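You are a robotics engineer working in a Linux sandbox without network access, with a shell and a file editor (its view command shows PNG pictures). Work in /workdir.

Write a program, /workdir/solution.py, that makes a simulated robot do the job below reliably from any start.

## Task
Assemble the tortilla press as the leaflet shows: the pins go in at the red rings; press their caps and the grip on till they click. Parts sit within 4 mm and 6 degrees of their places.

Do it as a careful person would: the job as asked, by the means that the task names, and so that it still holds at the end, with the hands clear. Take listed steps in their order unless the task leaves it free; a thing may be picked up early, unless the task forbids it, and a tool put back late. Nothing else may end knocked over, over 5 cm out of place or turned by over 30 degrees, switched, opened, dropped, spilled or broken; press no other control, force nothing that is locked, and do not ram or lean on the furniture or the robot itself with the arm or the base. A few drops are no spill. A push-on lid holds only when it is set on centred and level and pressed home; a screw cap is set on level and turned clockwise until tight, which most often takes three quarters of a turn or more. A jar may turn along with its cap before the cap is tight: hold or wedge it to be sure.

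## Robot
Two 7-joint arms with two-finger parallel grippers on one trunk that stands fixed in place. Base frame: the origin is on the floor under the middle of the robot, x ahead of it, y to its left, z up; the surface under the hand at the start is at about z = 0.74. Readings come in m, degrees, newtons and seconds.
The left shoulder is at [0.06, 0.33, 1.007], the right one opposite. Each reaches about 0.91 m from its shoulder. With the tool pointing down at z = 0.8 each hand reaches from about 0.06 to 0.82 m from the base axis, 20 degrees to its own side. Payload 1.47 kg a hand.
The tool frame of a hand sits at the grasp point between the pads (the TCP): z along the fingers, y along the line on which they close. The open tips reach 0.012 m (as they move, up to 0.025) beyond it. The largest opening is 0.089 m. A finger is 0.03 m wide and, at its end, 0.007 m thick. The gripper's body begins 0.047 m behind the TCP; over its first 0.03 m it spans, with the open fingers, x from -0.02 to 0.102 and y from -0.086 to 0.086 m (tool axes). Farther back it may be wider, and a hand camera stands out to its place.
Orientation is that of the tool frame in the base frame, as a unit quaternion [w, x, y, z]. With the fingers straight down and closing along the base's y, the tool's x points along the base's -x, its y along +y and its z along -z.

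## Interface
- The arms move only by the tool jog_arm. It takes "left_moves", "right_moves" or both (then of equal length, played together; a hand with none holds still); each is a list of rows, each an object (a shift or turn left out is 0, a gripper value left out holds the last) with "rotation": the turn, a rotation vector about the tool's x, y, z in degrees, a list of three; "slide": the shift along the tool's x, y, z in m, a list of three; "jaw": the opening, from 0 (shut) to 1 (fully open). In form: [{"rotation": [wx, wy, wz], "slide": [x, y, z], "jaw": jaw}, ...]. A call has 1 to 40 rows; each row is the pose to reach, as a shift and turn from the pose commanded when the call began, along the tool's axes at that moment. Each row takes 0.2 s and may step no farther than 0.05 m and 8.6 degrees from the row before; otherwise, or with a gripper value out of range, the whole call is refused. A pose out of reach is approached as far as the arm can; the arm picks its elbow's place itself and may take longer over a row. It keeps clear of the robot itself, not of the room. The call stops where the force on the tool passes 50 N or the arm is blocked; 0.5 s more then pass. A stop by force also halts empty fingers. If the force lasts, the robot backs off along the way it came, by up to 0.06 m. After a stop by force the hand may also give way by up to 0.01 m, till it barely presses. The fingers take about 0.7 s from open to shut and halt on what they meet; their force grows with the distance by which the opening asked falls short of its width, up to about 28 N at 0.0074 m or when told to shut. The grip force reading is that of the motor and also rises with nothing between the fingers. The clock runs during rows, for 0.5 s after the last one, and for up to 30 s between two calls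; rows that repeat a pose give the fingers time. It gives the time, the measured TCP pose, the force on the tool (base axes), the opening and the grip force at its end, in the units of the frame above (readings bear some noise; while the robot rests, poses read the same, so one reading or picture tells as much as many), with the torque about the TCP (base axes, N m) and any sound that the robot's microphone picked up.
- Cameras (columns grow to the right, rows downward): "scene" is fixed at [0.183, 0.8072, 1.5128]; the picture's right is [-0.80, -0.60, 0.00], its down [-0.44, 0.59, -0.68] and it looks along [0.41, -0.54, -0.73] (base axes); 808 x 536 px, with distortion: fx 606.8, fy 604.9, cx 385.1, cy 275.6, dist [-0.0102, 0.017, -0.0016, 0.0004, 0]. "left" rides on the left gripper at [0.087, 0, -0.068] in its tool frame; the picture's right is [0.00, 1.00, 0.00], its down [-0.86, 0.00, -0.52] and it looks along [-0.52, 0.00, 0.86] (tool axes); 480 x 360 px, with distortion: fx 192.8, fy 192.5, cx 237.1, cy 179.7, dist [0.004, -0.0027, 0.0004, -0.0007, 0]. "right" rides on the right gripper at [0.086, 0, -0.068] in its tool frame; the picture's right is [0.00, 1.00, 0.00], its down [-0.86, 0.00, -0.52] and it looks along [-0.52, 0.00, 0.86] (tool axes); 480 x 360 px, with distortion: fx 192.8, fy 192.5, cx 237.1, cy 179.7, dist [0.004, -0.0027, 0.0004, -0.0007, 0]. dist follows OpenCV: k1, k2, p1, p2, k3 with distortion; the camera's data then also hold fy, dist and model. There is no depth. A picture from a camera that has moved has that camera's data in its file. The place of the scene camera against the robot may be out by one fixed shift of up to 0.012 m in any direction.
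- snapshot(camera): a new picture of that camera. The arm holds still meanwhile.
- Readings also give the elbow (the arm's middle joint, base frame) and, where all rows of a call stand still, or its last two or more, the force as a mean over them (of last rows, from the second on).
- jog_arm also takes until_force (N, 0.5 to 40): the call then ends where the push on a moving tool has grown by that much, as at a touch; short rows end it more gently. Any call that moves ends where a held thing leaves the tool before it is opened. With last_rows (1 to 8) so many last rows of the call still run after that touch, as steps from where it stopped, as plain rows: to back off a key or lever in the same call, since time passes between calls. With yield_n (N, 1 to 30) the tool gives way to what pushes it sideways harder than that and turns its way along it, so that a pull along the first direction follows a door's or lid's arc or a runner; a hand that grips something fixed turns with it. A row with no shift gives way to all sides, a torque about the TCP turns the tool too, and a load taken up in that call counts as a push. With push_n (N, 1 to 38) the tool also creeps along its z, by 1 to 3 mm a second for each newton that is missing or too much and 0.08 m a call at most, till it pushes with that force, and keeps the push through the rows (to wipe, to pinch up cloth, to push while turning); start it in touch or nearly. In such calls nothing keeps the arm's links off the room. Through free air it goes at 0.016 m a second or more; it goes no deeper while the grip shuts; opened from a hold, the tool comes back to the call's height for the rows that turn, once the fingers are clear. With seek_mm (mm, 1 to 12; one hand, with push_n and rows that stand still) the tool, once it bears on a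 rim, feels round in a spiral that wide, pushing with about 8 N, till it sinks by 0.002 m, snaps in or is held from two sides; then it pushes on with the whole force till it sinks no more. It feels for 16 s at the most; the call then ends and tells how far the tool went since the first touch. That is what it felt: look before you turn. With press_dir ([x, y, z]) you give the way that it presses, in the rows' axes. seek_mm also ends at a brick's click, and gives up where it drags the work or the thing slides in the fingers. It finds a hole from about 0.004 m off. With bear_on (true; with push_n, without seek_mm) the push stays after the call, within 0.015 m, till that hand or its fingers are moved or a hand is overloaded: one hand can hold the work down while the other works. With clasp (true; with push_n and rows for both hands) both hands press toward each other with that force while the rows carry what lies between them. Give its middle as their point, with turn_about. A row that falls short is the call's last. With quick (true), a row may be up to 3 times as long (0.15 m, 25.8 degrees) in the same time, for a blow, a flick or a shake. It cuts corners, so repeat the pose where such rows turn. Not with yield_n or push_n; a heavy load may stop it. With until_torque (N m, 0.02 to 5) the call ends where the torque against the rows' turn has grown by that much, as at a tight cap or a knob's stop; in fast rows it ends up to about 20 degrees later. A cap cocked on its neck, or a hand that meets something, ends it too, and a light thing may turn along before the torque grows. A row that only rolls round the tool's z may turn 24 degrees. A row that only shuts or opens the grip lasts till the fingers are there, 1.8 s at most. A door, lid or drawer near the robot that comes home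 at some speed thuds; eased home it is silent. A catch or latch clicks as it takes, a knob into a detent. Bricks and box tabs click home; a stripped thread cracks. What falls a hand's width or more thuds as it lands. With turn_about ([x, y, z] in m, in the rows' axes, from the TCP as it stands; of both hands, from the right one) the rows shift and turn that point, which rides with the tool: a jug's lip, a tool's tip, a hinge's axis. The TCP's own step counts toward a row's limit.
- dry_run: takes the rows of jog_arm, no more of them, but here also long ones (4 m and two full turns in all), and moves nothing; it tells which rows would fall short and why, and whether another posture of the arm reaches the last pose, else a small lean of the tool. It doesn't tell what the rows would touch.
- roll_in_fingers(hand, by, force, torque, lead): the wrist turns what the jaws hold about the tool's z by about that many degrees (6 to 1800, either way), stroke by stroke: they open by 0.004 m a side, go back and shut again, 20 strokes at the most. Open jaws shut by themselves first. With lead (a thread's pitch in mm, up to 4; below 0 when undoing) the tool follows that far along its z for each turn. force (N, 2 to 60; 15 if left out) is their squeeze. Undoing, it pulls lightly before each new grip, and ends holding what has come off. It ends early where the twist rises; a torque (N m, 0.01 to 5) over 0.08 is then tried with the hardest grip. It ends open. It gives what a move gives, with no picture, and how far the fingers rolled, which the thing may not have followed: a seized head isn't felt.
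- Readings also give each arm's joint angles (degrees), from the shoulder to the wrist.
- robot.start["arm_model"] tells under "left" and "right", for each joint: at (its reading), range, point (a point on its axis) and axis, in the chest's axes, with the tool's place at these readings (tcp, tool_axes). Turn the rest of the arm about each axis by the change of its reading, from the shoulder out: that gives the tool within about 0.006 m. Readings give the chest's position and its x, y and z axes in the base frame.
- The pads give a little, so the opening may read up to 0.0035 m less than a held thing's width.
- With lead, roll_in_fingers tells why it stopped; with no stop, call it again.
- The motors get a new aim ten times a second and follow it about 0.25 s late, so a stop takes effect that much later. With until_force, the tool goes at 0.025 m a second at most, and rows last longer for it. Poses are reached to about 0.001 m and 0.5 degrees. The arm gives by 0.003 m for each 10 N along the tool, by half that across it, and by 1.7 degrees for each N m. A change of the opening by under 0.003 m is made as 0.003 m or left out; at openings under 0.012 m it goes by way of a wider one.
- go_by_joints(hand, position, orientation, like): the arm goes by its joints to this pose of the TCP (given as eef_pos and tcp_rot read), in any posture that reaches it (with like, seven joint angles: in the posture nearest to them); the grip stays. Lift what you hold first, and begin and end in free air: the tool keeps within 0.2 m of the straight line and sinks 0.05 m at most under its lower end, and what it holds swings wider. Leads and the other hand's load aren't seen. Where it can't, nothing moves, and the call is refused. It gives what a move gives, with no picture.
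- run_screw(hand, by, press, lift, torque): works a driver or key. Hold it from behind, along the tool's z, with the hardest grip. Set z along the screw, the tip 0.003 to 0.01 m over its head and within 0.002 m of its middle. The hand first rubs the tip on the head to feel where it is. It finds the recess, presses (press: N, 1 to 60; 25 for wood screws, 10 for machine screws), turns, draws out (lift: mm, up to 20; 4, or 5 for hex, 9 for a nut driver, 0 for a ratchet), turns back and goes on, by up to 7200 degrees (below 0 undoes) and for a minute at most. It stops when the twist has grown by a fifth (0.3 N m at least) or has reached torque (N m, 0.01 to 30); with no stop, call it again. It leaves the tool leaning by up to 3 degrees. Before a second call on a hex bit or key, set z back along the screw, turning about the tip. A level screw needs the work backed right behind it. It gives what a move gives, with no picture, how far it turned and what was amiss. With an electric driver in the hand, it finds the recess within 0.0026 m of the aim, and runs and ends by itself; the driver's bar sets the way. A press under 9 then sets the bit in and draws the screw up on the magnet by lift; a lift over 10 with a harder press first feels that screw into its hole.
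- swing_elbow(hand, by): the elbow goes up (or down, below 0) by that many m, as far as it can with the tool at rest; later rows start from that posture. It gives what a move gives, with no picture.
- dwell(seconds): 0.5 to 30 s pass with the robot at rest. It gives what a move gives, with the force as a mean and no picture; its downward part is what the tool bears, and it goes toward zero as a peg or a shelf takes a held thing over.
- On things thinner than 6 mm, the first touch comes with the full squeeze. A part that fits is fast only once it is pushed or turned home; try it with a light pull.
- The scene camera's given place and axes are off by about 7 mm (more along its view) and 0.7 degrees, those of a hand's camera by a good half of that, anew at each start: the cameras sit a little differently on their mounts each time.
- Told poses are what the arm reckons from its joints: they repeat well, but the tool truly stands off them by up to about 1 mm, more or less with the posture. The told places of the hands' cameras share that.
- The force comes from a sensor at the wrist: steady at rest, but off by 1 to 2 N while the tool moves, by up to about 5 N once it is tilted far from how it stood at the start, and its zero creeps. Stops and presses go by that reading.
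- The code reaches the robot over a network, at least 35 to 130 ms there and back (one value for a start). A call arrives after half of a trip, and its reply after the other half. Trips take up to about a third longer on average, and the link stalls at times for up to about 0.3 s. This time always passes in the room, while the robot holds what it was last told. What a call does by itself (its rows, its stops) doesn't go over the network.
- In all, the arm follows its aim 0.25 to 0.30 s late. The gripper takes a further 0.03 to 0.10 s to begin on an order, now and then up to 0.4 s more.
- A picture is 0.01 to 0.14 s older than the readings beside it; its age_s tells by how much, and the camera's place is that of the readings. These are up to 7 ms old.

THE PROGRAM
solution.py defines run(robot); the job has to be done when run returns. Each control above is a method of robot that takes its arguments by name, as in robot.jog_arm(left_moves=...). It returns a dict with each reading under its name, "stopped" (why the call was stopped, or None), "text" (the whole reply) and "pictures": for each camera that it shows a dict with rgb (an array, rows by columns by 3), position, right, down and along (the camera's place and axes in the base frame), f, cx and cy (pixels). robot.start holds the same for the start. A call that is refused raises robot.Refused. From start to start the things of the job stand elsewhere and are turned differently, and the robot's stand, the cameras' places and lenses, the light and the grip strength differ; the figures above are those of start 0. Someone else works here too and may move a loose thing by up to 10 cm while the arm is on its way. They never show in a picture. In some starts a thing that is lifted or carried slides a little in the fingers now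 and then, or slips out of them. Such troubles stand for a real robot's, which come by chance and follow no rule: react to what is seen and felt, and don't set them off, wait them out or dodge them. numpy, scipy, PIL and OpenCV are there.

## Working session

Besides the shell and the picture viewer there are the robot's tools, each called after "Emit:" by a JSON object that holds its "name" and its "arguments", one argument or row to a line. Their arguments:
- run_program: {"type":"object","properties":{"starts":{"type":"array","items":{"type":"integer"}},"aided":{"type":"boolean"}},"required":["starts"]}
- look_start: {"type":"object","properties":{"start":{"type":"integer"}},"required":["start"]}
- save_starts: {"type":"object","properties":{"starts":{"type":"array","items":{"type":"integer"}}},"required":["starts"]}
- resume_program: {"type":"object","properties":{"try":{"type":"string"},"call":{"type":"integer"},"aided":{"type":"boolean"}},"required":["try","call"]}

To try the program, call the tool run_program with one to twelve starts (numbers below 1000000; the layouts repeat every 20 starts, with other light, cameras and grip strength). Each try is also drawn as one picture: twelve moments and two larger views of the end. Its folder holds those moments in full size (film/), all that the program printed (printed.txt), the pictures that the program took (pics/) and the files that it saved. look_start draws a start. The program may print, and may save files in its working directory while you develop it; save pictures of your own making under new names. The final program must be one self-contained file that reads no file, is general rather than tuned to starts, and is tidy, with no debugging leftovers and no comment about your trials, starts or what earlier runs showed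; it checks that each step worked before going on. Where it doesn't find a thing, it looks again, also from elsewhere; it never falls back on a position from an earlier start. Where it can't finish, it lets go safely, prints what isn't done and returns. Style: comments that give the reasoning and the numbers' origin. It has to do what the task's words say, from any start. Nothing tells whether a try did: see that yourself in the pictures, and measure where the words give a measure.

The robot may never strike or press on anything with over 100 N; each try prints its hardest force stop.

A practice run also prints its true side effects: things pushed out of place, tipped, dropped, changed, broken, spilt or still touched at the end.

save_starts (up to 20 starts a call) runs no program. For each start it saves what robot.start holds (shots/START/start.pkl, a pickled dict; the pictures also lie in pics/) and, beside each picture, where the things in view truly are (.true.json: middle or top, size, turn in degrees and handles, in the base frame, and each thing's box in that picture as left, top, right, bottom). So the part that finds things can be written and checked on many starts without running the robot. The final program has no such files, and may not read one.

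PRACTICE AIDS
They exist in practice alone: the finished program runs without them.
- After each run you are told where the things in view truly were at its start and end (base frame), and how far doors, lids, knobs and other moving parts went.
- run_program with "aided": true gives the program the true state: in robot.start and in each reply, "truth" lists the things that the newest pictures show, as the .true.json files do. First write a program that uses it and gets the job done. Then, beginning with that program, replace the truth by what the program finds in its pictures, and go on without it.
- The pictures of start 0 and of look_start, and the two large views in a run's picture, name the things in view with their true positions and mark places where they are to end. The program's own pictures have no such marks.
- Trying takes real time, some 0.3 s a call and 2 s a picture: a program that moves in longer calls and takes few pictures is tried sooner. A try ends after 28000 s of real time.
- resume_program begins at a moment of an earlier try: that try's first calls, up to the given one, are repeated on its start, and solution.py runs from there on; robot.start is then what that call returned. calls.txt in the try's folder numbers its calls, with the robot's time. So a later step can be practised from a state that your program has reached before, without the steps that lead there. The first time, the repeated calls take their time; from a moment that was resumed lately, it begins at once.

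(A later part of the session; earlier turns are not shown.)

View /workdir/tmp/a.png

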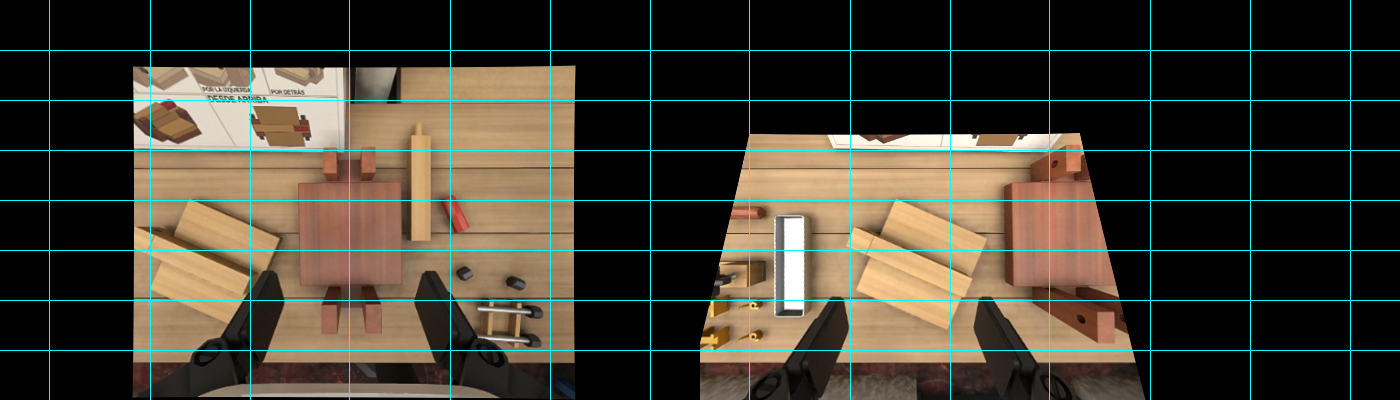

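```bash
cd /workdir; ls -la . exp tmp runs | head -120; cat exp/vis0.py
```

```text
.:
total 44
drwxr-xr-x  9 agent agent 4096 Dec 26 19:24 .
drwxr-xr-x 22 root  root  4096 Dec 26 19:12 ..
drwxr-xr-x  2 agent agent 4096 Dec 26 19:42 exp
drwxr-xr-x  2 agent agent 4096 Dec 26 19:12 pics
drwxr-xr-x  5 agent agent 4096 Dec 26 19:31 runs
drwxr-xr-x 22 agent agent 4096 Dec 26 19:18 shots
-rw-r--r--  1 agent agent 5183 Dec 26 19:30 solution.py
drwxr-xr-x  2 agent agent 4096 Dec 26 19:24 src
drwxr-xr-x  3 agent agent 4096 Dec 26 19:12 start0
drwxr-xr-x  4 agent agent 4096 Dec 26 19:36 tmp

exp:
total 52
drwxr-xr-x 2 agent agent 4096 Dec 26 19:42 .
drwxr-xr-x 9 agent agent 4096 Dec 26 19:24 ..
-rw-r--r-- 1 agent agent 1027 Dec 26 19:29 col.py
-rw-r--r-- 1 agent agent 2600 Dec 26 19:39 col2.py
-rw-r--r-- 1 agent agent 8102 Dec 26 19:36 dims.py
-rw-r--r-- 1 agent agent 1952 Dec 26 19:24 e1.py
-rw-r--r-- 1 agent agent 2317 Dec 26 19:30 e2.py
-rw-r--r-- 1 agent agent 1465 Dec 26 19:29 fing.py
-rw-r--r-- 1 agent agent 2317 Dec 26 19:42 k1.py
-rw-r--r-- 1 agent agent 2866 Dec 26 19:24 lib0.py
-rw-r--r-- 1 agent agent 6602 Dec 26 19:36 vis0.py

runs:
total 20
drwxr-xr-x 5 agent agent 4096 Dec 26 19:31 .
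drwxr-xr-x 9 agent agent 4096 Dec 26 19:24 ..
drwxr-xr-x 4 agent agent 4096 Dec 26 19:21 002_start0
drwxr-xr-x 4 agent agent 4096 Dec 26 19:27 003_start0
drwxr-xr-x 4 agent agent 4096 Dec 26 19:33 004_start6

tmp:
total 14880
drwxr-xr-x 4 agent agent    4096 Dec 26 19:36 .
drwxr-xr-x 9 agent agent    4096 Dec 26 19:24 ..
-rw-r--r-- 1 agent agent  370815 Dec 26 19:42 a.png
-rw-r--r-- 1 agent agent 2172520 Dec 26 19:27 b.png
drwxr-xr-x 2 agent agent    4096 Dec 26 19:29 d3
drwxr-xr-x 2 agent agent    4096 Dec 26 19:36 d4
-rw-r--r-- 1 agent agent    3125 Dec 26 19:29 dims.pkl
-rw-r--r-- 1 agent agent    3538 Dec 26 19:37 dimsd3.pkl
-rw-r--r-- 1 agent agent    3538 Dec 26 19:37 dimsd4.pkl
-rw-r--r-- 1 agent agent   13966 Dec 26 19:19 layouts.txt
-rw-r--r-- 1 agent agent 3715015 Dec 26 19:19 m0.png
-rw-r--r-- 1 agent agent 3900133 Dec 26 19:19 m1.png
-rw-r--r-- 1 agent agent 3818688 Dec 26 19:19 m2.png
-rw-r--r-- 1 agent agent 1194838 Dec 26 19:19 m3.png
-rw-r--r-- 1 agent agent     700 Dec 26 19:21 mont.py
-rw-r--r-- 1 agent agent    2193 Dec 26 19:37 o6.txt
import numpy as np, cv2, itertools
from scipy.spatial import ConvexHull
from scipy.spatial.transform import Rotation
MM=1e-3
def unit(v): v=np.asarray(v,float); return v/np.linalg.norm(v,axis=-1,keepdims=True)
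def frame(place=(0,0,0), yaw=0., pitch=0., roll=0.):
    T=np.eye(4); T[:3,:3]=Rotation.from_euler('ZYX',[yaw,pitch,roll],degrees=True).as_matrix(); T[:3,3]=place; return T
def twist(x):
    T=np.eye(4); T[:3,:3]=Rotation.from_rotvec(x[3:]).as_matrix(); T[:3,3]=x[:3]; return T
def untwist(T): return np.r_[T[:3,3],Rotation.from_matrix(T[:3,:3]).as_rotvec()]
def carry(T,p): return np.asarray(p)@T[:3,:3].T+T[:3,3]
inv=np.linalg.inv
def box(x,y,z): return np.array(list(itertools.product(x,y,z)),float)*MM
def rod(stations,sides=24,axis=0,at=(0,0,0)):
    a=(np.arange(sides)+.5)*2*np.pi/sides
    pts=np.vstack([np.c_[np.full(sides,s),np.c_[np.cos(a),np.sin(a)]*d/2/np.cos(np.pi/sides)] for s,d in stations])
    return (np.roll(pts,axis,axis=1)+at)*MM
class Shape:
    def __init__(s,solids,circles=(),step=0.004,counts=None):
        s.planes=[]; rows=[]; s.counts=[]
        for k,v in enumerate(solids):
            h=ConvexHull(v); s.planes.append(np.unique(h.equations.round(6),axis=0))
            E={}
            for i,tri in enumerate(h.simplices):
                for j in range(3):
                    n1,n2=h.equations[i,:3],h.equations[h.neighbors[i,j],:3]
                    if n1@n2<0.9995: E[tuple(sorted(np.delete(tri,j)))]=(n1,n2)
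            for (a,b),(n1,n2) in sorted(E.items()):
                L=np.linalg.norm(v[b]-v[a]); n=max(1,int(L/step)) if counts is None else counts[len(s.counts)]; s.counts.append(n)
                for t in (np.arange(n)+.5)/n: rows.append(np.r_[v[a]+t*(v[b]-v[a]),(v[b]-v[a])/L,n1,n2,n1@n2<0.85,L/n,k])
        for k,(c,n,d) in enumerate(circles):
            n=np.array(n,float); u=np.array([0,0,1.]); w=np.cross(n,u)
            for a in np.arange(16)*np.pi/8:
                rows.append(np.r_[(np.array(c)+d/2*(u*np.cos(a)+w*np.sin(a)))*MM,w*np.cos(a)-u*np.sin(a),n,n,1,d*MM*np.pi/16,100+k])
        r=np.array(rows); s.p,s.t,s.n1,s.n2,s.crease,s.len,s.id=r[:,:3],r[:,3:6],r[:,6:9],r[:,9:12],r[:,12]>0,r[:,13],r[:,14]
    def hides(s,eye,p,grow=0.):
        out=np.zeros(len(p),bool); d=eye-p
        for pl in s.planes:
            h=p@pl[:,:3].T+pl[:,3]-grow; v=d@pl[:,:3].T
            with np.errstate(divide='ignore',invalid='ignore'): t=-h/v
            out|=np.maximum(np.where(v<0,t,-1).max(1),0)<np.minimum(np.where(v>0,t,9).min(1),1)
        return out
class View:
    def __init__(s,pic,cam,mount,tool=None,width=None):
        s.cam=cam; s.mount=mount; s.rgb=pic['rgb']; s.img=cv2.GaussianBlur(pic['rgb'].astype(np.float32),(0,0),0.6)
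        s.told=np.eye(4); s.told[:3,:3]=Rotation.from_matrix(np.c_[pic['right'],pic['down'],pic['along']]).as_matrix(); s.told[:3,3]=pic['position']
        s.f=np.array([pic['f'],pic['fy']]); s.c=np.array([pic['cx'],pic['cy']]); s.dist=np.array(pic['dist']); s.shift=np.zeros(3); s.width=width; s.tool=tool
        s.dark=np.zeros(s.img.shape[:2],np.uint8); s.dark[322:]=1; s.hue=s.img/(s.img.sum(2,keepdims=True)+30)*700
    @property
    def pose(s):
        T=s.told@s.mount[s.cam]; T[:3,3]+=s.shift; return T
    def pix(s,P):
        q=carry(inv(s.pose),P); z=np.maximum(q[...,2],1e-3); x=np.clip(q[...,0]/z,-2,2); y=np.clip(q[...,1]/z,-2,2); r=x*x+y*y; k1,k2,p1,p2,k3=s.dist
        return np.stack([x*k+2*p1*x*y+p2*(r+2*x*x),y*k+p1*(r+2*y*y)+2*p2*x*y],-1)*s.f+s.c
def visible(view,shape,T,others,darkmask=True):
    eye=view.pose[:3,3]; e=carry(inv(T),eye); d=unit(e-shape.p)
    a,b=(d*shape.n1).sum(1),(d*shape.n2).sum(1)
    ok=((a>0)!=(b>0))|(shape.crease&(np.minimum(a,b)>0.15))
    i=np.flatnonzero(ok); P=carry(T,shape.p[i]); u=view.pix(P); H,W=view.img.shape[:2]
    k=(u>4).all(1)&(u<[W-5,H-5]).all(1); i=i[k]; u=u[k]
    if darkmask: i=i[view.dark[u[:,1].astype(int),u[:,0].astype(int)]==0]
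    lift=shape.p[i]+d[i]*0.0015
    k=~shape.hides(e,lift,-0.0001); i=i[k]; P=carry(T,lift[k])
    for sh,U in others:
        Ui=inv(U); k=~sh.hides(carry(Ui,eye),carry(Ui,P),0); i=i[k]; P=P[k]
    return i
def measure(view,P,t,reach,hue=None):
    u=view.pix(P); tt=unit(view.pix(P+t*1e-4)-u); n=np.c_[-tt[:,1],tt[:,0]]
    s=np.arange(-reach-1.5,reach+1.51,0.5); prof=0
    for a in (-1.3,0,1.3):
        g=(u[:,None]+s[None,:,None]*n[:,None]+a*tt[:,None]).astype(np.float32)
        p=cv2.remap(view.img,g[...,0],g[...,1],cv2.INTER_CUBIC,borderMode=cv2.BORDER_REPLICATE)
        if hue is not None and hue.any():
            q=p[hue]; q=q/(q.sum(2,keepdims=True)+30)*700; p[hue]=q-q.mean(2,keepdims=True)
        prof=prof+p/3
    g=np.linalg.norm(prof[:,2:]-prof[:,:-2],axis=2); s=s[1:-1]
    peak=(g[:,1:-1]>=g[:,:-2])&(g[:,1:-1]>g[:,2:])
    sc=np.where(peak,np.minimum(g[:,1:-1],25+0.1*g[:,1:-1])*np.exp(-0.5*(s[1:-1]/(0.7*reach))**2),0)
    j=sc.argmax(1)+1; r=np.arange(len(u)); a,b,c=g[r,j-1],g[r,j],g[r,j+1]
    off=s[j]+0.25*(a-c)/np.minimum(a-2*b+c,-1e-6)
    return u,n,np.where(sc.max(1)>0,off,0),np.where(sc.max(1)>0,b,0)
CAM=twist(np.array([0.08645,0,-0.0680,-0.4262,-0.4265,1.5286]))
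def finger_lines(x=14.8,t=7.4,tip=10.7,y=44.4):
    P=[];D=[];N=[]
    for k in(1,-1):
        for a,b,n,out in(((-x,y,tip-3),(-x,y,tip-33),14,(0,-1,0)),((-x+3,y,tip),(x-5,y,tip),8,(0,-1,0)),((x,y+2.5,tip),(x,y+t-1.5,tip),4,(0,0,1)),((x,y+t,tip-2),(x,y+t,tip-11),6,(0,1,0))):
            a,b,out=(np.array(v)*[1,k,1] for v in(a,b,out))
            P+=list(np.linspace(a,b,n)*MM); D+=[unit(b-a)]*n; N+=[out]*n
    return np.array(P),np.array(D),np.array(N,float)
def finger_cal(views,**kw):
    import copy
    v=copy.copy(views[0]); v.img=np.max([w.img for w in views],0); v.told=CAM.copy(); v.mount={v.cam:np.eye(4)}; v.shift=np.zeros(3)
    P,D,N=finger_lines(**kw); g=cv2.GaussianBlur(np.log(v.img.mean(2)+20),(0,0),1.2)
    sh=np.stack(np.meshgrid(*[np.arange(-12,12.1,1.2)*MM]*3),-1).reshape(-1,1,3)
    u0=v.pix(P); tt=unit(v.pix(P+D*1e-4)-u0); n=np.c_[-tt[:,1],tt[:,0]]; n*=np.sign(((v.pix(P+N*1e-4)-u0)*n).sum(1))[:,None]
    u=v.pix(P-sh); f=lambda u: cv2.remap(g,u[...,0].astype(np.float32),u[...,1].astype(np.float32),1,borderMode=1)
    sc=np.clip(f(u+1.5*n)-f(u-1.5*n),-.5,.5).mean(1); v.shift=sh[sc.argmax(),0].copy()
    for reach in(3,2,1.5,1.5):
        u,nn,off,st=measure(v,P,D,reach); J=-np.stack([((v.pix(P+e*1e-5)-u)*nn).sum(1)/1e-5 for e in np.eye(3)],1); w=(st>12)/(1+(off/(.3*reach))**2)**2
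        v.shift+=np.linalg.solve(J.T@(J*w[:,None]),J.T@(w*off))
    return CAM[:3,:3].T@v.shift,sc.max(),np.median(np.abs(off))
```

```bash
cd /workdir; cat exp/lib0.py; cat exp/e2.py; cat exp/k1.py; cat tmp/layouts.txt
```

```text
import numpy as np, pickle, time, os
from scipy.spatial.transform import Rotation as Rot

def pose(r, h):
    w,x,y,z = r[h+'_tcp_rot']
    T=np.eye(4); T[:3,:3]=Rot.from_quat([x,y,z,w]).as_matrix(); T[:3,3]=r[h+'_eef_pos']; return T
def tool(p, az=0, tilt=0):
    R=Rot.from_euler('z',az,degrees=True).as_matrix()@Rot.from_euler('y',-tilt,degrees=True).as_matrix()@np.diag([-1,1,-1.])
    T=np.eye(4); T[:3,:3]=R; T[:3,3]=p; return T
def view(target, az, tilt, d):
    T=tool([0,0,0],az,tilt); cam=np.array([0.087,0,-0.068]); al=np.array([-0.52,0,0.86])
    T[:3,3]=np.array(target)-T[:3,:3]@(cam+al*d); return T
class Kin:
    def __init__(s,start,h):
        m=start['arm_model'][h]; c=np.array(start['chest position'])
        s.q0=np.radians(m['at']); s.lim=np.radians(m['range']); s.p=np.array(m['point'])+c
        s.a=np.array(m['axis']); s.a/=np.linalg.norm(s.a,axis=1)[:,None]
        s.T0=np.eye(4); s.T0[:3,:3]=Rot.from_matrix(np.array(m['tool_axes']).T).as_matrix(); s.T0[:3,3]=np.array(m['tcp'])+c
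    def fk(s,q):
        R=np.eye(3); t=np.zeros(3); P=[];A=[]
        for i in range(7):
            P.append(R@s.p[i]+t); A.append(R@s.a[i])
            Q=Rot.from_rotvec(s.a[i]*(q[i]-s.q0[i])).as_matrix()
            t=t+R@(s.p[i]-Q@s.p[i]); R=R@Q
        T=np.eye(4); T[:3,:3]=R@s.T0[:3,:3]; T[:3,3]=R@s.T0[:3,3]+t
        return T,np.array(P),np.array(A)
class Ex:
    def __init__(s,robot):
        s.robot=robot; s.r=robot.start; s.log=[]; s.kin={h:Kin(robot.start,h) for h in('left','right')} if 'arm_model' in robot.start else None
        s.q=[]
    def note(s,h,r,T=None):
        s.r=r; s.q.append({k:v for k,v in r.items() if k not in('pictures','truth')})
        print(h,'t',r['time_s'],r['stopped'],'err',None if T is None else np.round((pose(r,h)[:3,3]-T[:3,3])*1000,1),'q',r[h+'_joint angles'],'el',r[h+'_elbow'],'F',r[h+'_force'],'w',r[h+'_width'],r[h+'_grasp_force'],[ (k,v) for k,v in r.items() if 'sound' in k or 'hear' in k])
    def rows(s,h,T,step=0.04,ang=8):
        D=np.linalg.inv(pose(s.r,h))@T
        rv=Rot.from_matrix(D[:3,:3]).as_rotvec(degrees=True)
        n=min(40,int(max(np.linalg.norm(rv)/ang,np.linalg.norm(D[:3,3])/step))+1)
        return [dict(rotation=list(rv*(i+1)/n),slide=list(D[:3,3]*(i+1)/n)) for i in range(n)]
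    def move(s,h,T,jaw=None,step=0.04,ang=8,**kw):
        rows=s.rows(h,T,step,ang)
        if jaw is not None: rows[0]['jaw']=jaw
        r=s.robot.jog_arm(**{h+'_moves':rows+rows[-1:]},**kw); s.note(h,r,T); return r
    def jaw(s,h,j):
        r=s.robot.jog_arm(**{h+'_moves':[dict(jaw=j)]*2}); s.note(h,r); return r
    def snap(s,c):
        r=s.robot.snapshot(camera=c); s.log.append(dict(cam=c,pic=r['pictures'][c],r={k:v for k,v in s.r.items() if k not in('pictures','truth')},truth=r.get('truth'))); return r
    def save(s): pickle.dump(dict(log=s.log,q=s.q),open('log.pkl','wb'))
def run(robot):
    e=Ex(robot); h='right'
    def look(T):
        e.move(h,T); r=robot.dwell(seconds=0.5); print('   creep',np.round((pose(r,h)[:3,3]-pose(e.r,h)[:3,3])*1000,1)); e.r=r; e.snap(h)
    def held(p,az,tilt,depth=0.012):
        T=tool(p,az,tilt); T[:3,3]-=T[:3,2]*depth; return T
    try:
        e.move('left',tool([0.40,0.45,1.05],0,0))
        e.note(h,robot.swing_elbow(hand=h,by=0.2)); print(e.r['text'][-300:])
        C=np.array([0.583,-0.093,0.751]); C2=np.array([0.726,-0.171,0.751]); P=np.array([0.555,-0.175,0.76]); G=np.array([0.766,-0.111,0.752]); V=np.array([0.625,-0.001,0.754]); B=np.array([0.639,0.146,0.79])
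        for az,tilt,d,tg in [(0,-25,.30,C),(-30,0,.16,P),(-10,10,.16,G),(-62,0,.145,C),(-104,10,.16,P),(-140,-25,.15,C),(-180,-31,.27,V),(-180,-31,.16,C2),(-180,-31,.16,G),(-180,-20,.16,P),(-242,0,.145,C),(-284,0,.16,P),(-270,10,.18,V+[-.06,0,0]),(-270,20,.24,B+[-.06,-.03,.02]),(-250,-10,.2,V+[.08,0,0])]:
            look(view(tg,az,tilt,d))
            if az==-180 and tilt==-31 and d>.2: e.note(h,robot.swing_elbow(hand=h,by=0.2))
        e.move(h,tool([0.55,-0.1,0.9],-250,0))
        r=robot.go_by_joints(hand=h,position=e.r['right_eef_pos'],orientation=e.r['right_tcp_rot'],like=[0,20,30,100,-10,70,100]); e.note(h,r)
        e.note(h,robot.swing_elbow(hand=h,by=0.2))
        # cap in the hand
        e.move(h,tool([0.583,-0.093,0.85],118,0),jaw=0.45); look(tool([0.583,-0.093,0.80],118,0))
        look(tool([0.583,-0.093,0.768],118,0)); e.jaw(h,0); e.snap(h); look(tool([0.583,-0.093,0.81],118,0))
        e.move(h,tool([0.583,-0.093,0.7682],118,0),step=0.01); e.jaw(h,0.45); e.move(h,tool([0.583,-0.093,0.85],118,0))
        # pin in the hand
        u=np.array([np.cos(np.radians(76)),np.sin(np.radians(76)),0]); H=np.array([0.528,-0.168,0.7605])-0.05*u
        e.move(h,held(H-0.004*u+[0,0,.08],76,25)); look(held(H-0.004*u+[0,0,.04],76,25)); look(held(H-0.004*u,76,25)); e.jaw(h,0); e.snap(h)
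        look(held(H+[0,0,.06],76,25)); look(held(np.array([0.53,-0.03,0.88]),94,25)); look(held(np.array([0.527,-0.012,0.831]),94,25))
        e.snap('scene'); print(e.r['text'])
        e.move(h,held(np.array([0.527,-0.012,0.831])+0.105*np.array([-0.07,0.9976,0]),94,25),step=0.005,until_force=8); print(e.r['text']); e.snap(h); e.snap('scene')
    finally: e.save()
import sys,pickle; sys.path.insert(0,'exp')
from vis0 import *
def tp(r,h):
    w,x,y,z=r[h+'_tcp_rot']; T=np.eye(4); T[:3,:3]=Rotation.from_quat([x,y,z,w]).as_matrix(); T[:3,3]=r[h+'_eef_pos']; return T
def post(T,sg,reg):
    S=np.array([0.06,0.33*sg,1.007]); z=T[:3,2]; F=T[:3,3]-0.247*z-S
    flat=lambda v: v-(v@z)*z
    r0=unit(flat(F)); r=r0
    for _ in range(3):
        W=F-0.076*r; d=np.linalg.norm(W); g=np.arccos(np.clip((d*d+.3512**2-.2977**2)/(2*d*.3512),-1,1))
        pitch=np.arcsin(W[2]/d)-g-np.radians(12.75); f=np.r_[unit(W[:2])*np.cos(pitch),np.sin(pitch)]
        r=unit(flat(f)+reg*r0)
    return d,np.degrees(np.arctan2(-T[:3,1]@r,T[:3,0]@r)),np.degrees(np.arcsin(flat(f)@r0))
Q=pickle.load(open('runs/003_start0/log.pkl','rb'))['q']+pickle.load(open('runs/004_start6/log.pkl','rb'))['q']
seen=set()
for r in Q:
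    for h,sg in(('left',1),('right',-1)):
        q=r[h+'_joint angles']; k=(h,round(q[6]/6),round(q[3]/6))
        if k in seen: continue
        seen.add(k); d,t,b=post(tp(r,h),sg,0.35)
        if len(seen)%2: print(h[0],f'd {d:.3f} J4 {q[3]:6.1f} | J7 est {-sg*t:6.0f} act {q[6]:6.0f} | bend {b:4.0f} J6 {q[5]:4.0f} J5 {q[4]:4.0f} J3 {q[2]:4.0f}')
X=[]
for i in range(20):
    s=pickle.load(open(f'shots/{i}/start.pkl','rb'))
    for c in('left','right'): X.append(untwist(inv(tp(s,c))@View(s['pictures'][c],c,{}).told))
print(np.mean(X,0),np.std(X,0))
mount,items,D=pickle.load(open('tmp/dimsd3.pkl','rb')); L=pickle.load(open('runs/003_start0/log.pkl','rb'))['log']
x,y=np.meshgrid(np.arange(1.1,0.3,-.002),np.arange(.9,-.5,-.002),indexing='ij'); out=[]
for i in(5,12):
    v=View(L[i]['pic'],'left',mount); u=v.pix(np.dstack([x,y,x*0+.74])).astype(np.float32); im=cv2.remap(v.rgb[...,::-1],u[...,0],u[...,1],1)
    for a in np.arange(.4,1.1,.1): cv2.line(im,(0,int((1.1-a)/.002)),(700,int((1.1-a)/.002)),(255,255,0),1)
    for a in np.arange(-.4,.9,.2): cv2.line(im,(int((.9-a)/.002),0),(int((.9-a)/.002),400),(255,255,0),1)
    out.append(im)
s=pickle.load(open('shots/0/start.pkl','rb')); v=View(s['pictures']['scene'],'scene',{'scene':np.eye(4)}); u=v.pix(np.dstack([x,y,x*0+.74])).astype(np.float32)
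cv2.imwrite('tmp/a.png',np.hstack(out))
for lean in(.09,.1,.11,.12): print(lean,v.pix(np.array([[.8+lean,.63,1.005],[.8+lean,.21,1.005],[.8,.63,.74]])).round().tolist())
--- 0 [0.4547, 0.2541, 1.0607] [0.4366, -0.154, 1.0094] [0.183  0.8072 1.5128] (536, 808, 3) (360, 480, 3) 192.8
   end cap [0.538, -0.118, 0.751] [0.021, 0.021, 0.02] -14.0 90
   end cap [0.556, -0.019, 0.751] [0.021, 0.021, 0.02] 39.0 90
   hinge pin [0.436, -0.091, 0.76] [0.021, 0.021, 0.116] -94.0 90
   hinge pin [0.49, -0.095, 0.76] [0.021, 0.021, 0.116] -94.0 90
   lever grip [0.673, 0.001, 0.752] [0.025, 0.025, 0.07] -65.0 90
   pin rest [0.463, -0.088, 0.75] [0.06, 0.084, 0.021] -94.0 0
   press base [0.634, 0.201, 0.796] [0.19, 0.274, 0.111] -89.0 0
   press lever [0.732, 0.071, 0.754] [0.036, 0.028, 0.223] -90.0 90
   press lid [0.585, 0.478, 0.763] [0.19, 0.23, 0.047] -24.0 0
--- 1 [0.4363, 0.1546, 1.012] [0.4228, -0.1897, 1.0314] [0.0326 0.714  1.3729] (536, 808, 3) (360, 480, 3) 192.8
   end cap [0.606, -0.226, 0.751] [0.021, 0.021, 0.02] 29.0 90
   end cap [0.657, -0.133, 0.751] [0.021, 0.021, 0.02] 40.0 90
   hinge pin [0.467, -0.182, 0.76] [0.021, 0.021, 0.116] -108.0 90
   hinge pin [0.518, -0.199, 0.76] [0.021, 0.021, 0.116] -108.0 90
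   lever grip [0.73, -0.128, 0.752] [0.025, 0.025, 0.07] -93.0 90
   pin rest [0.494, -0.186, 0.75] [0.06, 0.084, 0.021] -108.0 0
   press base [0.558, 0.111, 0.796] [0.19, 0.274, 0.111] 83.0 0
   press lever [0.584, -0.052, 0.754] [0.036, 0.028, 0.223] -89.0 90
   press lid [0.643, 0.384, 0.763] [0.19, 0.23, 0.047] -18.0 0
--- 2 [0.4296, 0.1718, 1.0638] [0.4437, -0.1323, 1.0547] [0.1297 0.7075 1.5361] (536, 808, 3) (360, 480, 3) 192.8
   end cap [0.703, -0.077, 0.751] [0.021, 0.021, 0.02] 8.0 90
   end cap [0.844, -0.135, 0.751] [0.021, 0.021, 0.02] 21.0 90
   hinge pin [0.507, -0.082, 0.76] [0.021, 0.021, 0.116] -103.0 90
   hinge pin [0.56, -0.094, 0.76] [0.021, 0.021, 0.116] -103.0 90
   lever grip [0.64, -0.1, 0.752] [0.025, 0.025, 0.07] -63.0 90
   pin rest [0.534, -0.083, 0.75] [0.06, 0.084, 0.021] -103.0 0
   press base [0.601, 0.152, 0.796] [0.19, 0.274, 0.111] -96.0 0
   press lever [0.659, 0.005, 0.754] [0.036, 0.028, 0.223] -90.0 90
   press lid [0.651, 0.418, 0.763] [0.19, 0.23, 0.047] 61.0 0
--- 3 [0.3867, 0.0641, 1.0838] [0.4061, -0.2222, 1.0939] [0.1143 0.5598 1.5924] (536, 808, 3) (360, 480, 3) 192.8
   end cap [0.704, -0.269, 0.751] [0.021, 0.021, 0.02] 0.0 90
   end cap [0.731, -0.208, 0.751] [0.021, 0.021, 0.02] 40.0 90
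   hinge pin [0.475, -0.19, 0.76] [0.021, 0.021, 0.116] -87.0 90
   hinge pin [0.529, -0.188, 0.76] [0.021, 0.021, 0.116] -87.0 90
   lever grip [0.597, -0.058, 0.752] [0.025, 0.025, 0.07] -82.0 90
   pin rest [0.502, -0.184, 0.75] [0.06, 0.084, 0.021] -87.0 0
   press base [0.584, 0.074, 0.796] [0.19, 0.274, 0.111] -91.0 0
   press lever [0.674, -0.118, 0.754] [0.036, 0.028, 0.223] -94.0 90
   press lid [0.586, 0.352, 0.763] [0.19, 0.23, 0.047] -112.0 0
--- 4 [0.422, 0.1909, 1.0537] [0.3525, -0.1713, 1.0967] [0.0236 0.768  1.3959] (536, 808, 3) (360, 480, 3) 192.8
   end cap [0.604, -0.09, 0.751] [0.021, 0.021, 0.02] 14.0 90
   end cap [0.662, -0.193, 0.751] [0.021, 0.021, 0.02] -16.0 90
   hinge pin [0.454, -0.125, 0.76] [0.021, 0.021, 0.116] -81.0 90
   hinge pin [0.508, -0.116, 0.76] [0.021, 0.021, 0.116] -81.0 90
   lever grip [0.69, -0.084, 0.752] [0.025, 0.025, 0.07] -110.0 90
   pin rest [0.48, -0.116, 0.75] [0.06, 0.084, 0.021] -81.0 0
   press base [0.557, 0.158, 0.796] [0.19, 0.274, 0.111] -87.0 0
   press lever [0.668, 0.004, 0.754] [0.036, 0.028, 0.223] -94.0 90
   press lid [0.584, 0.439, 0.763] [0.19, 0.23, 0.047] -55.0 0
--- 5 [0.4463, 0.2879, 1.0432] [0.4867, -0.1163, 0.9983] [0.2242 0.8487 1.5015] (536, 808, 3) (360, 480, 3) 192.8
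   end cap [0.645, 0.006, 0.751] [0.021, 0.021, 0.02] 42.0 90
   end cap [0.662, -0.075, 0.751] [0.021, 0.021, 0.02] 3.0 90
   hinge pin [0.498, 0.012, 0.76] [0.021, 0.021, 0.116] -95.0 90
   hinge pin [0.552, 0.008, 0.76] [0.021, 0.021, 0.116] -95.0 90
   lever grip [0.803, 0.012, 0.752] [0.025, 0.025, 0.07] -114.0 90
   pin rest [0.525, 0.015, 0.75] [0.06, 0.084, 0.021] -95.0 0
   press base [0.608, 0.303, 0.796] [0.19, 0.274, 0.111] -80.0 0
   press lever [0.749, 0.113, 0.754] [0.036, 0.028, 0.223] -94.0 90
   press lid [0.574, 0.57, 0.763] [0.19, 0.23, 0.047] 1.0 0
--- 6 [0.3666, 0.1386, 1.0778] [0.3685, -0.1328, 1.0853] [0.1495 0.8784 1.39  ] (536, 808, 3) (360, 480, 3) 192.8
   end cap [0.583, -0.093, 0.751] [0.021, 0.021, 0.02] 28.0 90
   end cap [0.726, -0.171, 0.751] [0.021, 0.021, 0.02] 13.0 90
   hinge pin [0.528, -0.168, 0.76] [0.021, 0.021, 0.116] -104.0 90
   hinge pin [0.58, -0.181, 0.76] [0.021, 0.021, 0.116] -104.0 90
   lever grip [0.766, -0.111, 0.752] [0.025, 0.025, 0.07] -84.0 90
   pin rest [0.556, -0.17, 0.75] [0.06, 0.084, 0.021] -104.0 0
   press base [0.639, 0.146, 0.796] [0.19, 0.274, 0.111] -86.0 0
   press lever [0.625, -0.001, 0.754] [0.036, 0.028, 0.223] -86.0 90
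   press lid [0.626, 0.448, 0.763] [0.19, 0.23, 0.047] 146.0 0
--- 7 [0.4483, 0.2453, 1.0313] [0.4232, -0.1866, 1.0598] [0.1359 0.8439 1.4781] (536, 808, 3) (360, 480, 3) 192.8
   end cap [0.606, -0.142, 0.751] [0.021, 0.021, 0.02] -17.0 90
   end cap [0.705, -0.144, 0.751] [0.021, 0.021, 0.02] 9.0 90
   hinge pin [0.479, -0.1, 0.76] [0.021, 0.021, 0.116] -74.0 90
   hinge pin [0.531, -0.086, 0.76] [0.021, 0.021, 0.116] -74.0 90
   lever grip [0.771, -0.044, 0.752] [0.025, 0.025, 0.07] -87.0 90
   pin rest [0.503, -0.088, 0.75] [0.06, 0.084, 0.021] -74.0 0
   press base [0.606, 0.204, 0.796] [0.19, 0.274, 0.111] -94.0 0
   press lever [0.717, 0.041, 0.754] [0.036, 0.028, 0.223] -80.0 90
   press lid [0.627, 0.501, 0.763] [0.19, 0.23, 0.047] -19.0 0
--- 8 [0.3792, 0.0972, 1.0884] [0.4923, -0.2566, 1.0167] [0.2933 0.815  1.4371] (536, 808, 3) (360, 480, 3) 192.8
   end cap [0.544, -0.206, 0.751] [0.021, 0.021, 0.02] -21.0 90
   end cap [0.596, -0.159, 0.751] [0.021, 0.021, 0.02] 34.0 90
   hinge pin [0.422, -0.184, 0.76] [0.021, 0.021, 0.116] -104.0 90
   hinge pin [0.474, -0.197, 0.76] [0.021, 0.021, 0.116] -104.0 90
   lever grip [0.682, -0.136, 0.752] [0.025, 0.025, 0.07] -107.0 90
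   pin rest [0.449, -0.185, 0.75] [0.06, 0.084, 0.021] -104.0 0
   press base [0.519, 0.132, 0.796] [0.19, 0.274, 0.111] -178.0 0
   press lever [0.612, -0.051, 0.754] [0.036, 0.028, 0.223] -94.0 90
   press lid [0.538, 0.407, 0.763] [0.19, 0.23, 0.047] -179.0 0
--- 9 [0.4239, 0.1857, 1.0449] [0.3605, -0.1519, 1.0878] [0.174  0.697  1.5445] (536, 808, 3) (360, 480, 3) 192.8
   end cap [0.548, -0.054, 0.751] [0.021, 0.021, 0.02] 33.0 90
   end cap [0.657, -0.18, 0.751] [0.021, 0.021, 0.02] 40.0 90
   hinge pin [0.459, -0.168, 0.76] [0.021, 0.021, 0.116] -80.0 90
   hinge pin [0.512, -0.158, 0.76] [0.021, 0.021, 0.116] -80.0 90
   lever grip [0.642, -0.11, 0.752] [0.025, 0.025, 0.07] -99.0 90
   pin rest [0.485, -0.158, 0.75] [0.06, 0.084, 0.021] -80.0 0
   press base [0.599, 0.154, 0.796] [0.19, 0.274, 0.111] -87.0 0
   press lever [0.528, 0.001, 0.754] [0.036, 0.028, 0.223] -92.0 90
   press lid [0.548, 0.435, 0.763] [0.19, 0.23, 0.047] 154.0 0
--- 10 [0.4384, 0.1504, 1.0351] [0.3594, -0.1561, 1.0848] [0.0354 0.6893 1.4278] (536, 808, 3) (360, 480, 3) 192.8
   end cap [0.68, -0.166, 0.751] [0.021, 0.021, 0.02] -3.0 90
   end cap [0.781, -0.158, 0.751] [0.021, 0.021, 0.02] 4.0 90
   hinge pin [0.47, -0.19, 0.76] [0.021, 0.021, 0.116] -103.0 90
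   hinge pin [0.522, -0.202, 0.76] [0.021, 0.021, 0.116] -103.0 90
   lever grip [0.597, -0.128, 0.752] [0.025, 0.025, 0.07] -95.0 90
   pin rest [0.497, -0.191, 0.75] [0.06, 0.084, 0.021] -103.0 0
   press base [0.611, 0.138, 0.796] [0.19, 0.274, 0.111] -91.0 0
   press lever [0.636, -0.062, 0.754] [0.036, 0.028, 0.223] -87.0 90
   press lid [0.616, 0.41, 0.763] [0.19, 0.23, 0.047] 130.0 0
--- 11 [0.4031, 0.2276, 1.0918] [0.4232, -0.1861, 1.0812] [ 0.0731 -0.3264  1.5283] (536, 808, 3) (360, 480, 3) 192.8
   end cap [0.597, -0.178, 0.751] [0.021, 0.021, 0.02] 9.0 90
   end cap [0.642, -0.074, 0.751] [0.021, 0.021, 0.02] 49.0 90
   hinge pin [0.468, -0.185, 0.76] [0.021, 0.021, 0.116] -57.0 90
   hinge pin [0.514, -0.156, 0.76] [0.021, 0.021, 0.116] -57.0 90
   lever grip [0.743, -0.078, 0.752] [0.025, 0.025, 0.07] -56.0 90
   pin rest [0.488, -0.166, 0.75] [0.06, 0.084, 0.021] -57.0 0
   press base [0.604, 0.168, 0.796] [0.19, 0.274, 0.111] -83.0 0
   press lever [0.548, 0.002, 0.754] [0.036, 0.028, 0.223] -98.0 90
   press lid [0.581, 0.457, 0.763] [0.19, 0.23, 0.047] 83.0 0
--- 12 [0.4438, 0.1306, 1.0182] [0.3939, -0.2428, 1.0679] [0.2005 1.1421 1.5456] (536, 808, 3) (360, 480, 3) 192.8
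   end cap [0.697, -0.245, 0.751] [0.021, 0.021, 0.02] -16.0 90
   end cap [0.699, -0.116, 0.751] [0.021, 0.021, 0.02] -19.0 90
   hinge pin [0.531, -0.214, 0.76] [0.021, 0.021, 0.116] -95.0 90
   hinge pin [0.584, -0.218, 0.76] [0.021, 0.021, 0.116] -95.0 90
   lever grip [0.844, -0.078, 0.752] [0.025, 0.025, 0.07] -80.0 90
   pin rest [0.558, -0.211, 0.75] [0.06, 0.084, 0.021] -95.0 0
   press base [0.594, 0.098, 0.796] [0.19, 0.274, 0.111] -91.0 0
   press lever [0.674, -0.066, 0.754] [0.036, 0.028, 0.223] -90.0 90
   press lid [0.618, 0.39, 0.763] [0.19, 0.23, 0.047] 133.0 0
--- 13 [0.3534, 0.1684, 1.0974] [0.4389, -0.1466, 1.0056] [0.1037 1.0895 1.6962] (536, 808, 3) (360, 480, 3) 192.8
   end cap [0.597, -0.074, 0.751] [0.021, 0.021, 0.02] 14.0 90
   end cap [0.634, -0.14, 0.751] [0.021, 0.021, 0.02] -18.0 90
   hinge pin [0.475, -0.101, 0.76] [0.021, 0.021, 0.116] -103.0 90
   hinge pin [0.528, -0.113, 0.76] [0.021, 0.021, 0.116] -103.0 90
   lever grip [0.694, -0.083, 0.752] [0.025, 0.025, 0.07] -118.0 90
   pin rest [0.503, -0.102, 0.75] [0.06, 0.084, 0.021] -103.0 0
   press base [0.63, 0.173, 0.796] [0.19, 0.274, 0.111] -105.0 0
   press lever [0.675, -0.009, 0.754] [0.036, 0.028, 0.223] -85.0 90
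   press lid [0.559, 0.465, 0.763] [0.19, 0.23, 0.047] 38.0 0
--- 14 [0.4246, 0.1848, 1.0227] [0.4239, -0.1857, 1.0324] [0.1707 0.845  1.3784] (536, 808, 3) (360, 480, 3) 192.8
   end cap [0.624, -0.061, 0.751] [0.021, 0.021, 0.02] 19.0 90
   end cap [0.633, -0.2, 0.751] [0.021, 0.021, 0.02] 19.0 90
   hinge pin [0.494, -0.093, 0.76] [0.021, 0.021, 0.116] -95.0 90
   hinge pin [0.548, -0.097, 0.76] [0.021, 0.021, 0.116] -95.0 90
   lever grip [0.702, -0.069, 0.752] [0.025, 0.025, 0.07] -105.0 90
   pin rest [0.521, -0.09, 0.75] [0.06, 0.084, 0.021] -95.0 0
   press base [0.616, 0.18, 0.796] [0.19, 0.274, 0.111] 84.0 0
   press lever [0.727, 0.01, 0.754] [0.036, 0.028, 0.223] -86.0 90
   press lid [0.596, 0.444, 0.763] [0.19, 0.23, 0.047] -94.0 0
--- 15 [0.4554, 0.2362, 1.0942] [0.3748, -0.1122, 1.0676] [0.2542 1.2347 1.5765] (536, 808, 3) (360, 480, 3) 192.8
   end cap [0.602, -0.156, 0.751] [0.021, 0.021, 0.02] 10.0 90
   end cap [0.775, -0.142, 0.751] [0.021, 0.021, 0.02] -19.0 90
   hinge pin [0.462, -0.098, 0.76] [0.021, 0.021, 0.116] -126.0 90
   hinge pin [0.506, -0.13, 0.76] [0.021, 0.021, 0.116] -126.0 90
   lever grip [0.625, -0.093, 0.752] [0.025, 0.025, 0.07] -65.0 90
   pin rest [0.487, -0.11, 0.75] [0.06, 0.084, 0.021] -126.0 0
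   press base [0.612, 0.175, 0.796] [0.19, 0.274, 0.111] -77.0 0
   press lever [0.719, 0.009, 0.754] [0.036, 0.028, 0.223] -93.0 90
   press lid [0.595, 0.473, 0.763] [0.19, 0.23, 0.047] 99.0 0
--- 16 [0.4136, 0.2079, 1.0732] [0.4374, -0.1513, 1.0028] [0.3902 0.9485 1.4197] (536, 808, 3) (360, 480, 3) 192.8
   end cap [0.549, -0.188, 0.751] [0.021, 0.021, 0.02] 3.0 90
   end cap [0.61, -0.092, 0.751] [0.021, 0.021, 0.02] 28.0 90
   hinge pin [0.431, -0.151, 0.76] [0.021, 0.021, 0.116] -67.0 90
   hinge pin [0.48, -0.129, 0.76] [0.021, 0.021, 0.116] -67.0 90
   lever grip [0.747, -0.085, 0.752] [0.025, 0.025, 0.07] -114.0 90
   pin rest [0.453, -0.135, 0.75] [0.06, 0.084, 0.021] -67.0 0
   press base [0.601, 0.182, 0.796] [0.19, 0.274, 0.111] -93.0 0
   press lever [0.637, -0.016, 0.754] [0.036, 0.028, 0.223] -87.0 90
   press lid [0.527, 0.45, 0.763] [0.19, 0.23, 0.047] -11.0 0
--- 17 [0.3629, 0.1478, 1.0914] [0.4168, -0.2004, 1.0607] [0.1378 1.0087 1.7346] (536, 808, 3) (360, 480, 3) 192.8
   end cap [0.662, -0.054, 0.751] [0.021, 0.021, 0.02] 10.0 90
   end cap [0.669, -0.166, 0.751] [0.021, 0.021, 0.02] 34.0 90
   hinge pin [0.527, -0.109, 0.76] [0.021, 0.021, 0.116] -112.0 90
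   hinge pin [0.577, -0.129, 0.76] [0.021, 0.021, 0.116] -112.0 90
   lever grip [0.818, -0.035, 0.752] [0.025, 0.025, 0.07] -86.0 90
   pin rest [0.553, -0.115, 0.75] [0.06, 0.084, 0.021] -112.0 0
   press base [0.659, 0.172, 0.796] [0.19, 0.274, 0.111] -86.0 0
   press lever [0.635, 0.016, 0.754] [0.036, 0.028, 0.223] -87.0 90
   press lid [0.604, 0.44, 0.763] [0.19, 0.23, 0.047] -132.0 0
--- 18 [0.425, 0.1829, 1.0575] [0.486, -0.2381, 1.0107] [0.4225 0.9687 1.4011] (536, 808, 3) (360, 480, 3) 192.8
   end cap [0.639, -0.129, 0.751] [0.021, 0.021, 0.02] -25.0 90
   end cap [0.663, -0.182, 0.751] [0.021, 0.021, 0.02] 13.0 90
   hinge pin [0.519, -0.131, 0.76] [0.021, 0.021, 0.116] -115.0 90
   hinge pin [0.568, -0.154, 0.76] [0.021, 0.021, 0.116] -115.0 90
   lever grip [0.829, 0.045, 0.752] [0.025, 0.025, 0.07] -64.0 90
   pin rest [0.546, -0.138, 0.75] [0.06, 0.084, 0.021] -115.0 0
   press base [0.631, 0.155, 0.796] [0.19, 0.274, 0.111] -94.0 0
   press lever [0.634, -0.012, 0.754] [0.036, 0.028, 0.223] -97.0 90
   press lid [0.618, 0.438, 0.763] [0.19, 0.23, 0.047] -1.0 0
--- 19 [0.4256, 0.1808, 1.0728] [0.3927, -0.2447, 1.0705] [0.2789 1.0573 1.7546] (536, 808, 3) (360, 480, 3) 192.8
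   end cap [0.571, -0.238, 0.751] [0.021, 0.021, 0.02] 26.0 90
   end cap [0.621, -0.251, 0.751] [0.021, 0.021, 0.02] 42.0 90
   hinge pin [0.533, -0.151, 0.76] [0.021, 0.021, 0.116] -84.0 90
   hinge pin [0.586, -0.145, 0.76] [0.021, 0.021, 0.116] -84.0 90
   lever grip [0.673, -0.139, 0.752] [0.025, 0.025, 0.07] -77.0 90
   pin rest [0.559, -0.143, 0.75] [0.06, 0.084, 0.021] -84.0 0
   press base [0.66, 0.096, 0.796] [0.19, 0.274, 0.111] -91.0 0
   press lever [0.649, -0.045, 0.754] [0.036, 0.028, 0.223] -92.0 90
   press lid [0.606, 0.394, 0.763] [0.19, 0.23, 0.047] -59.0 0
```

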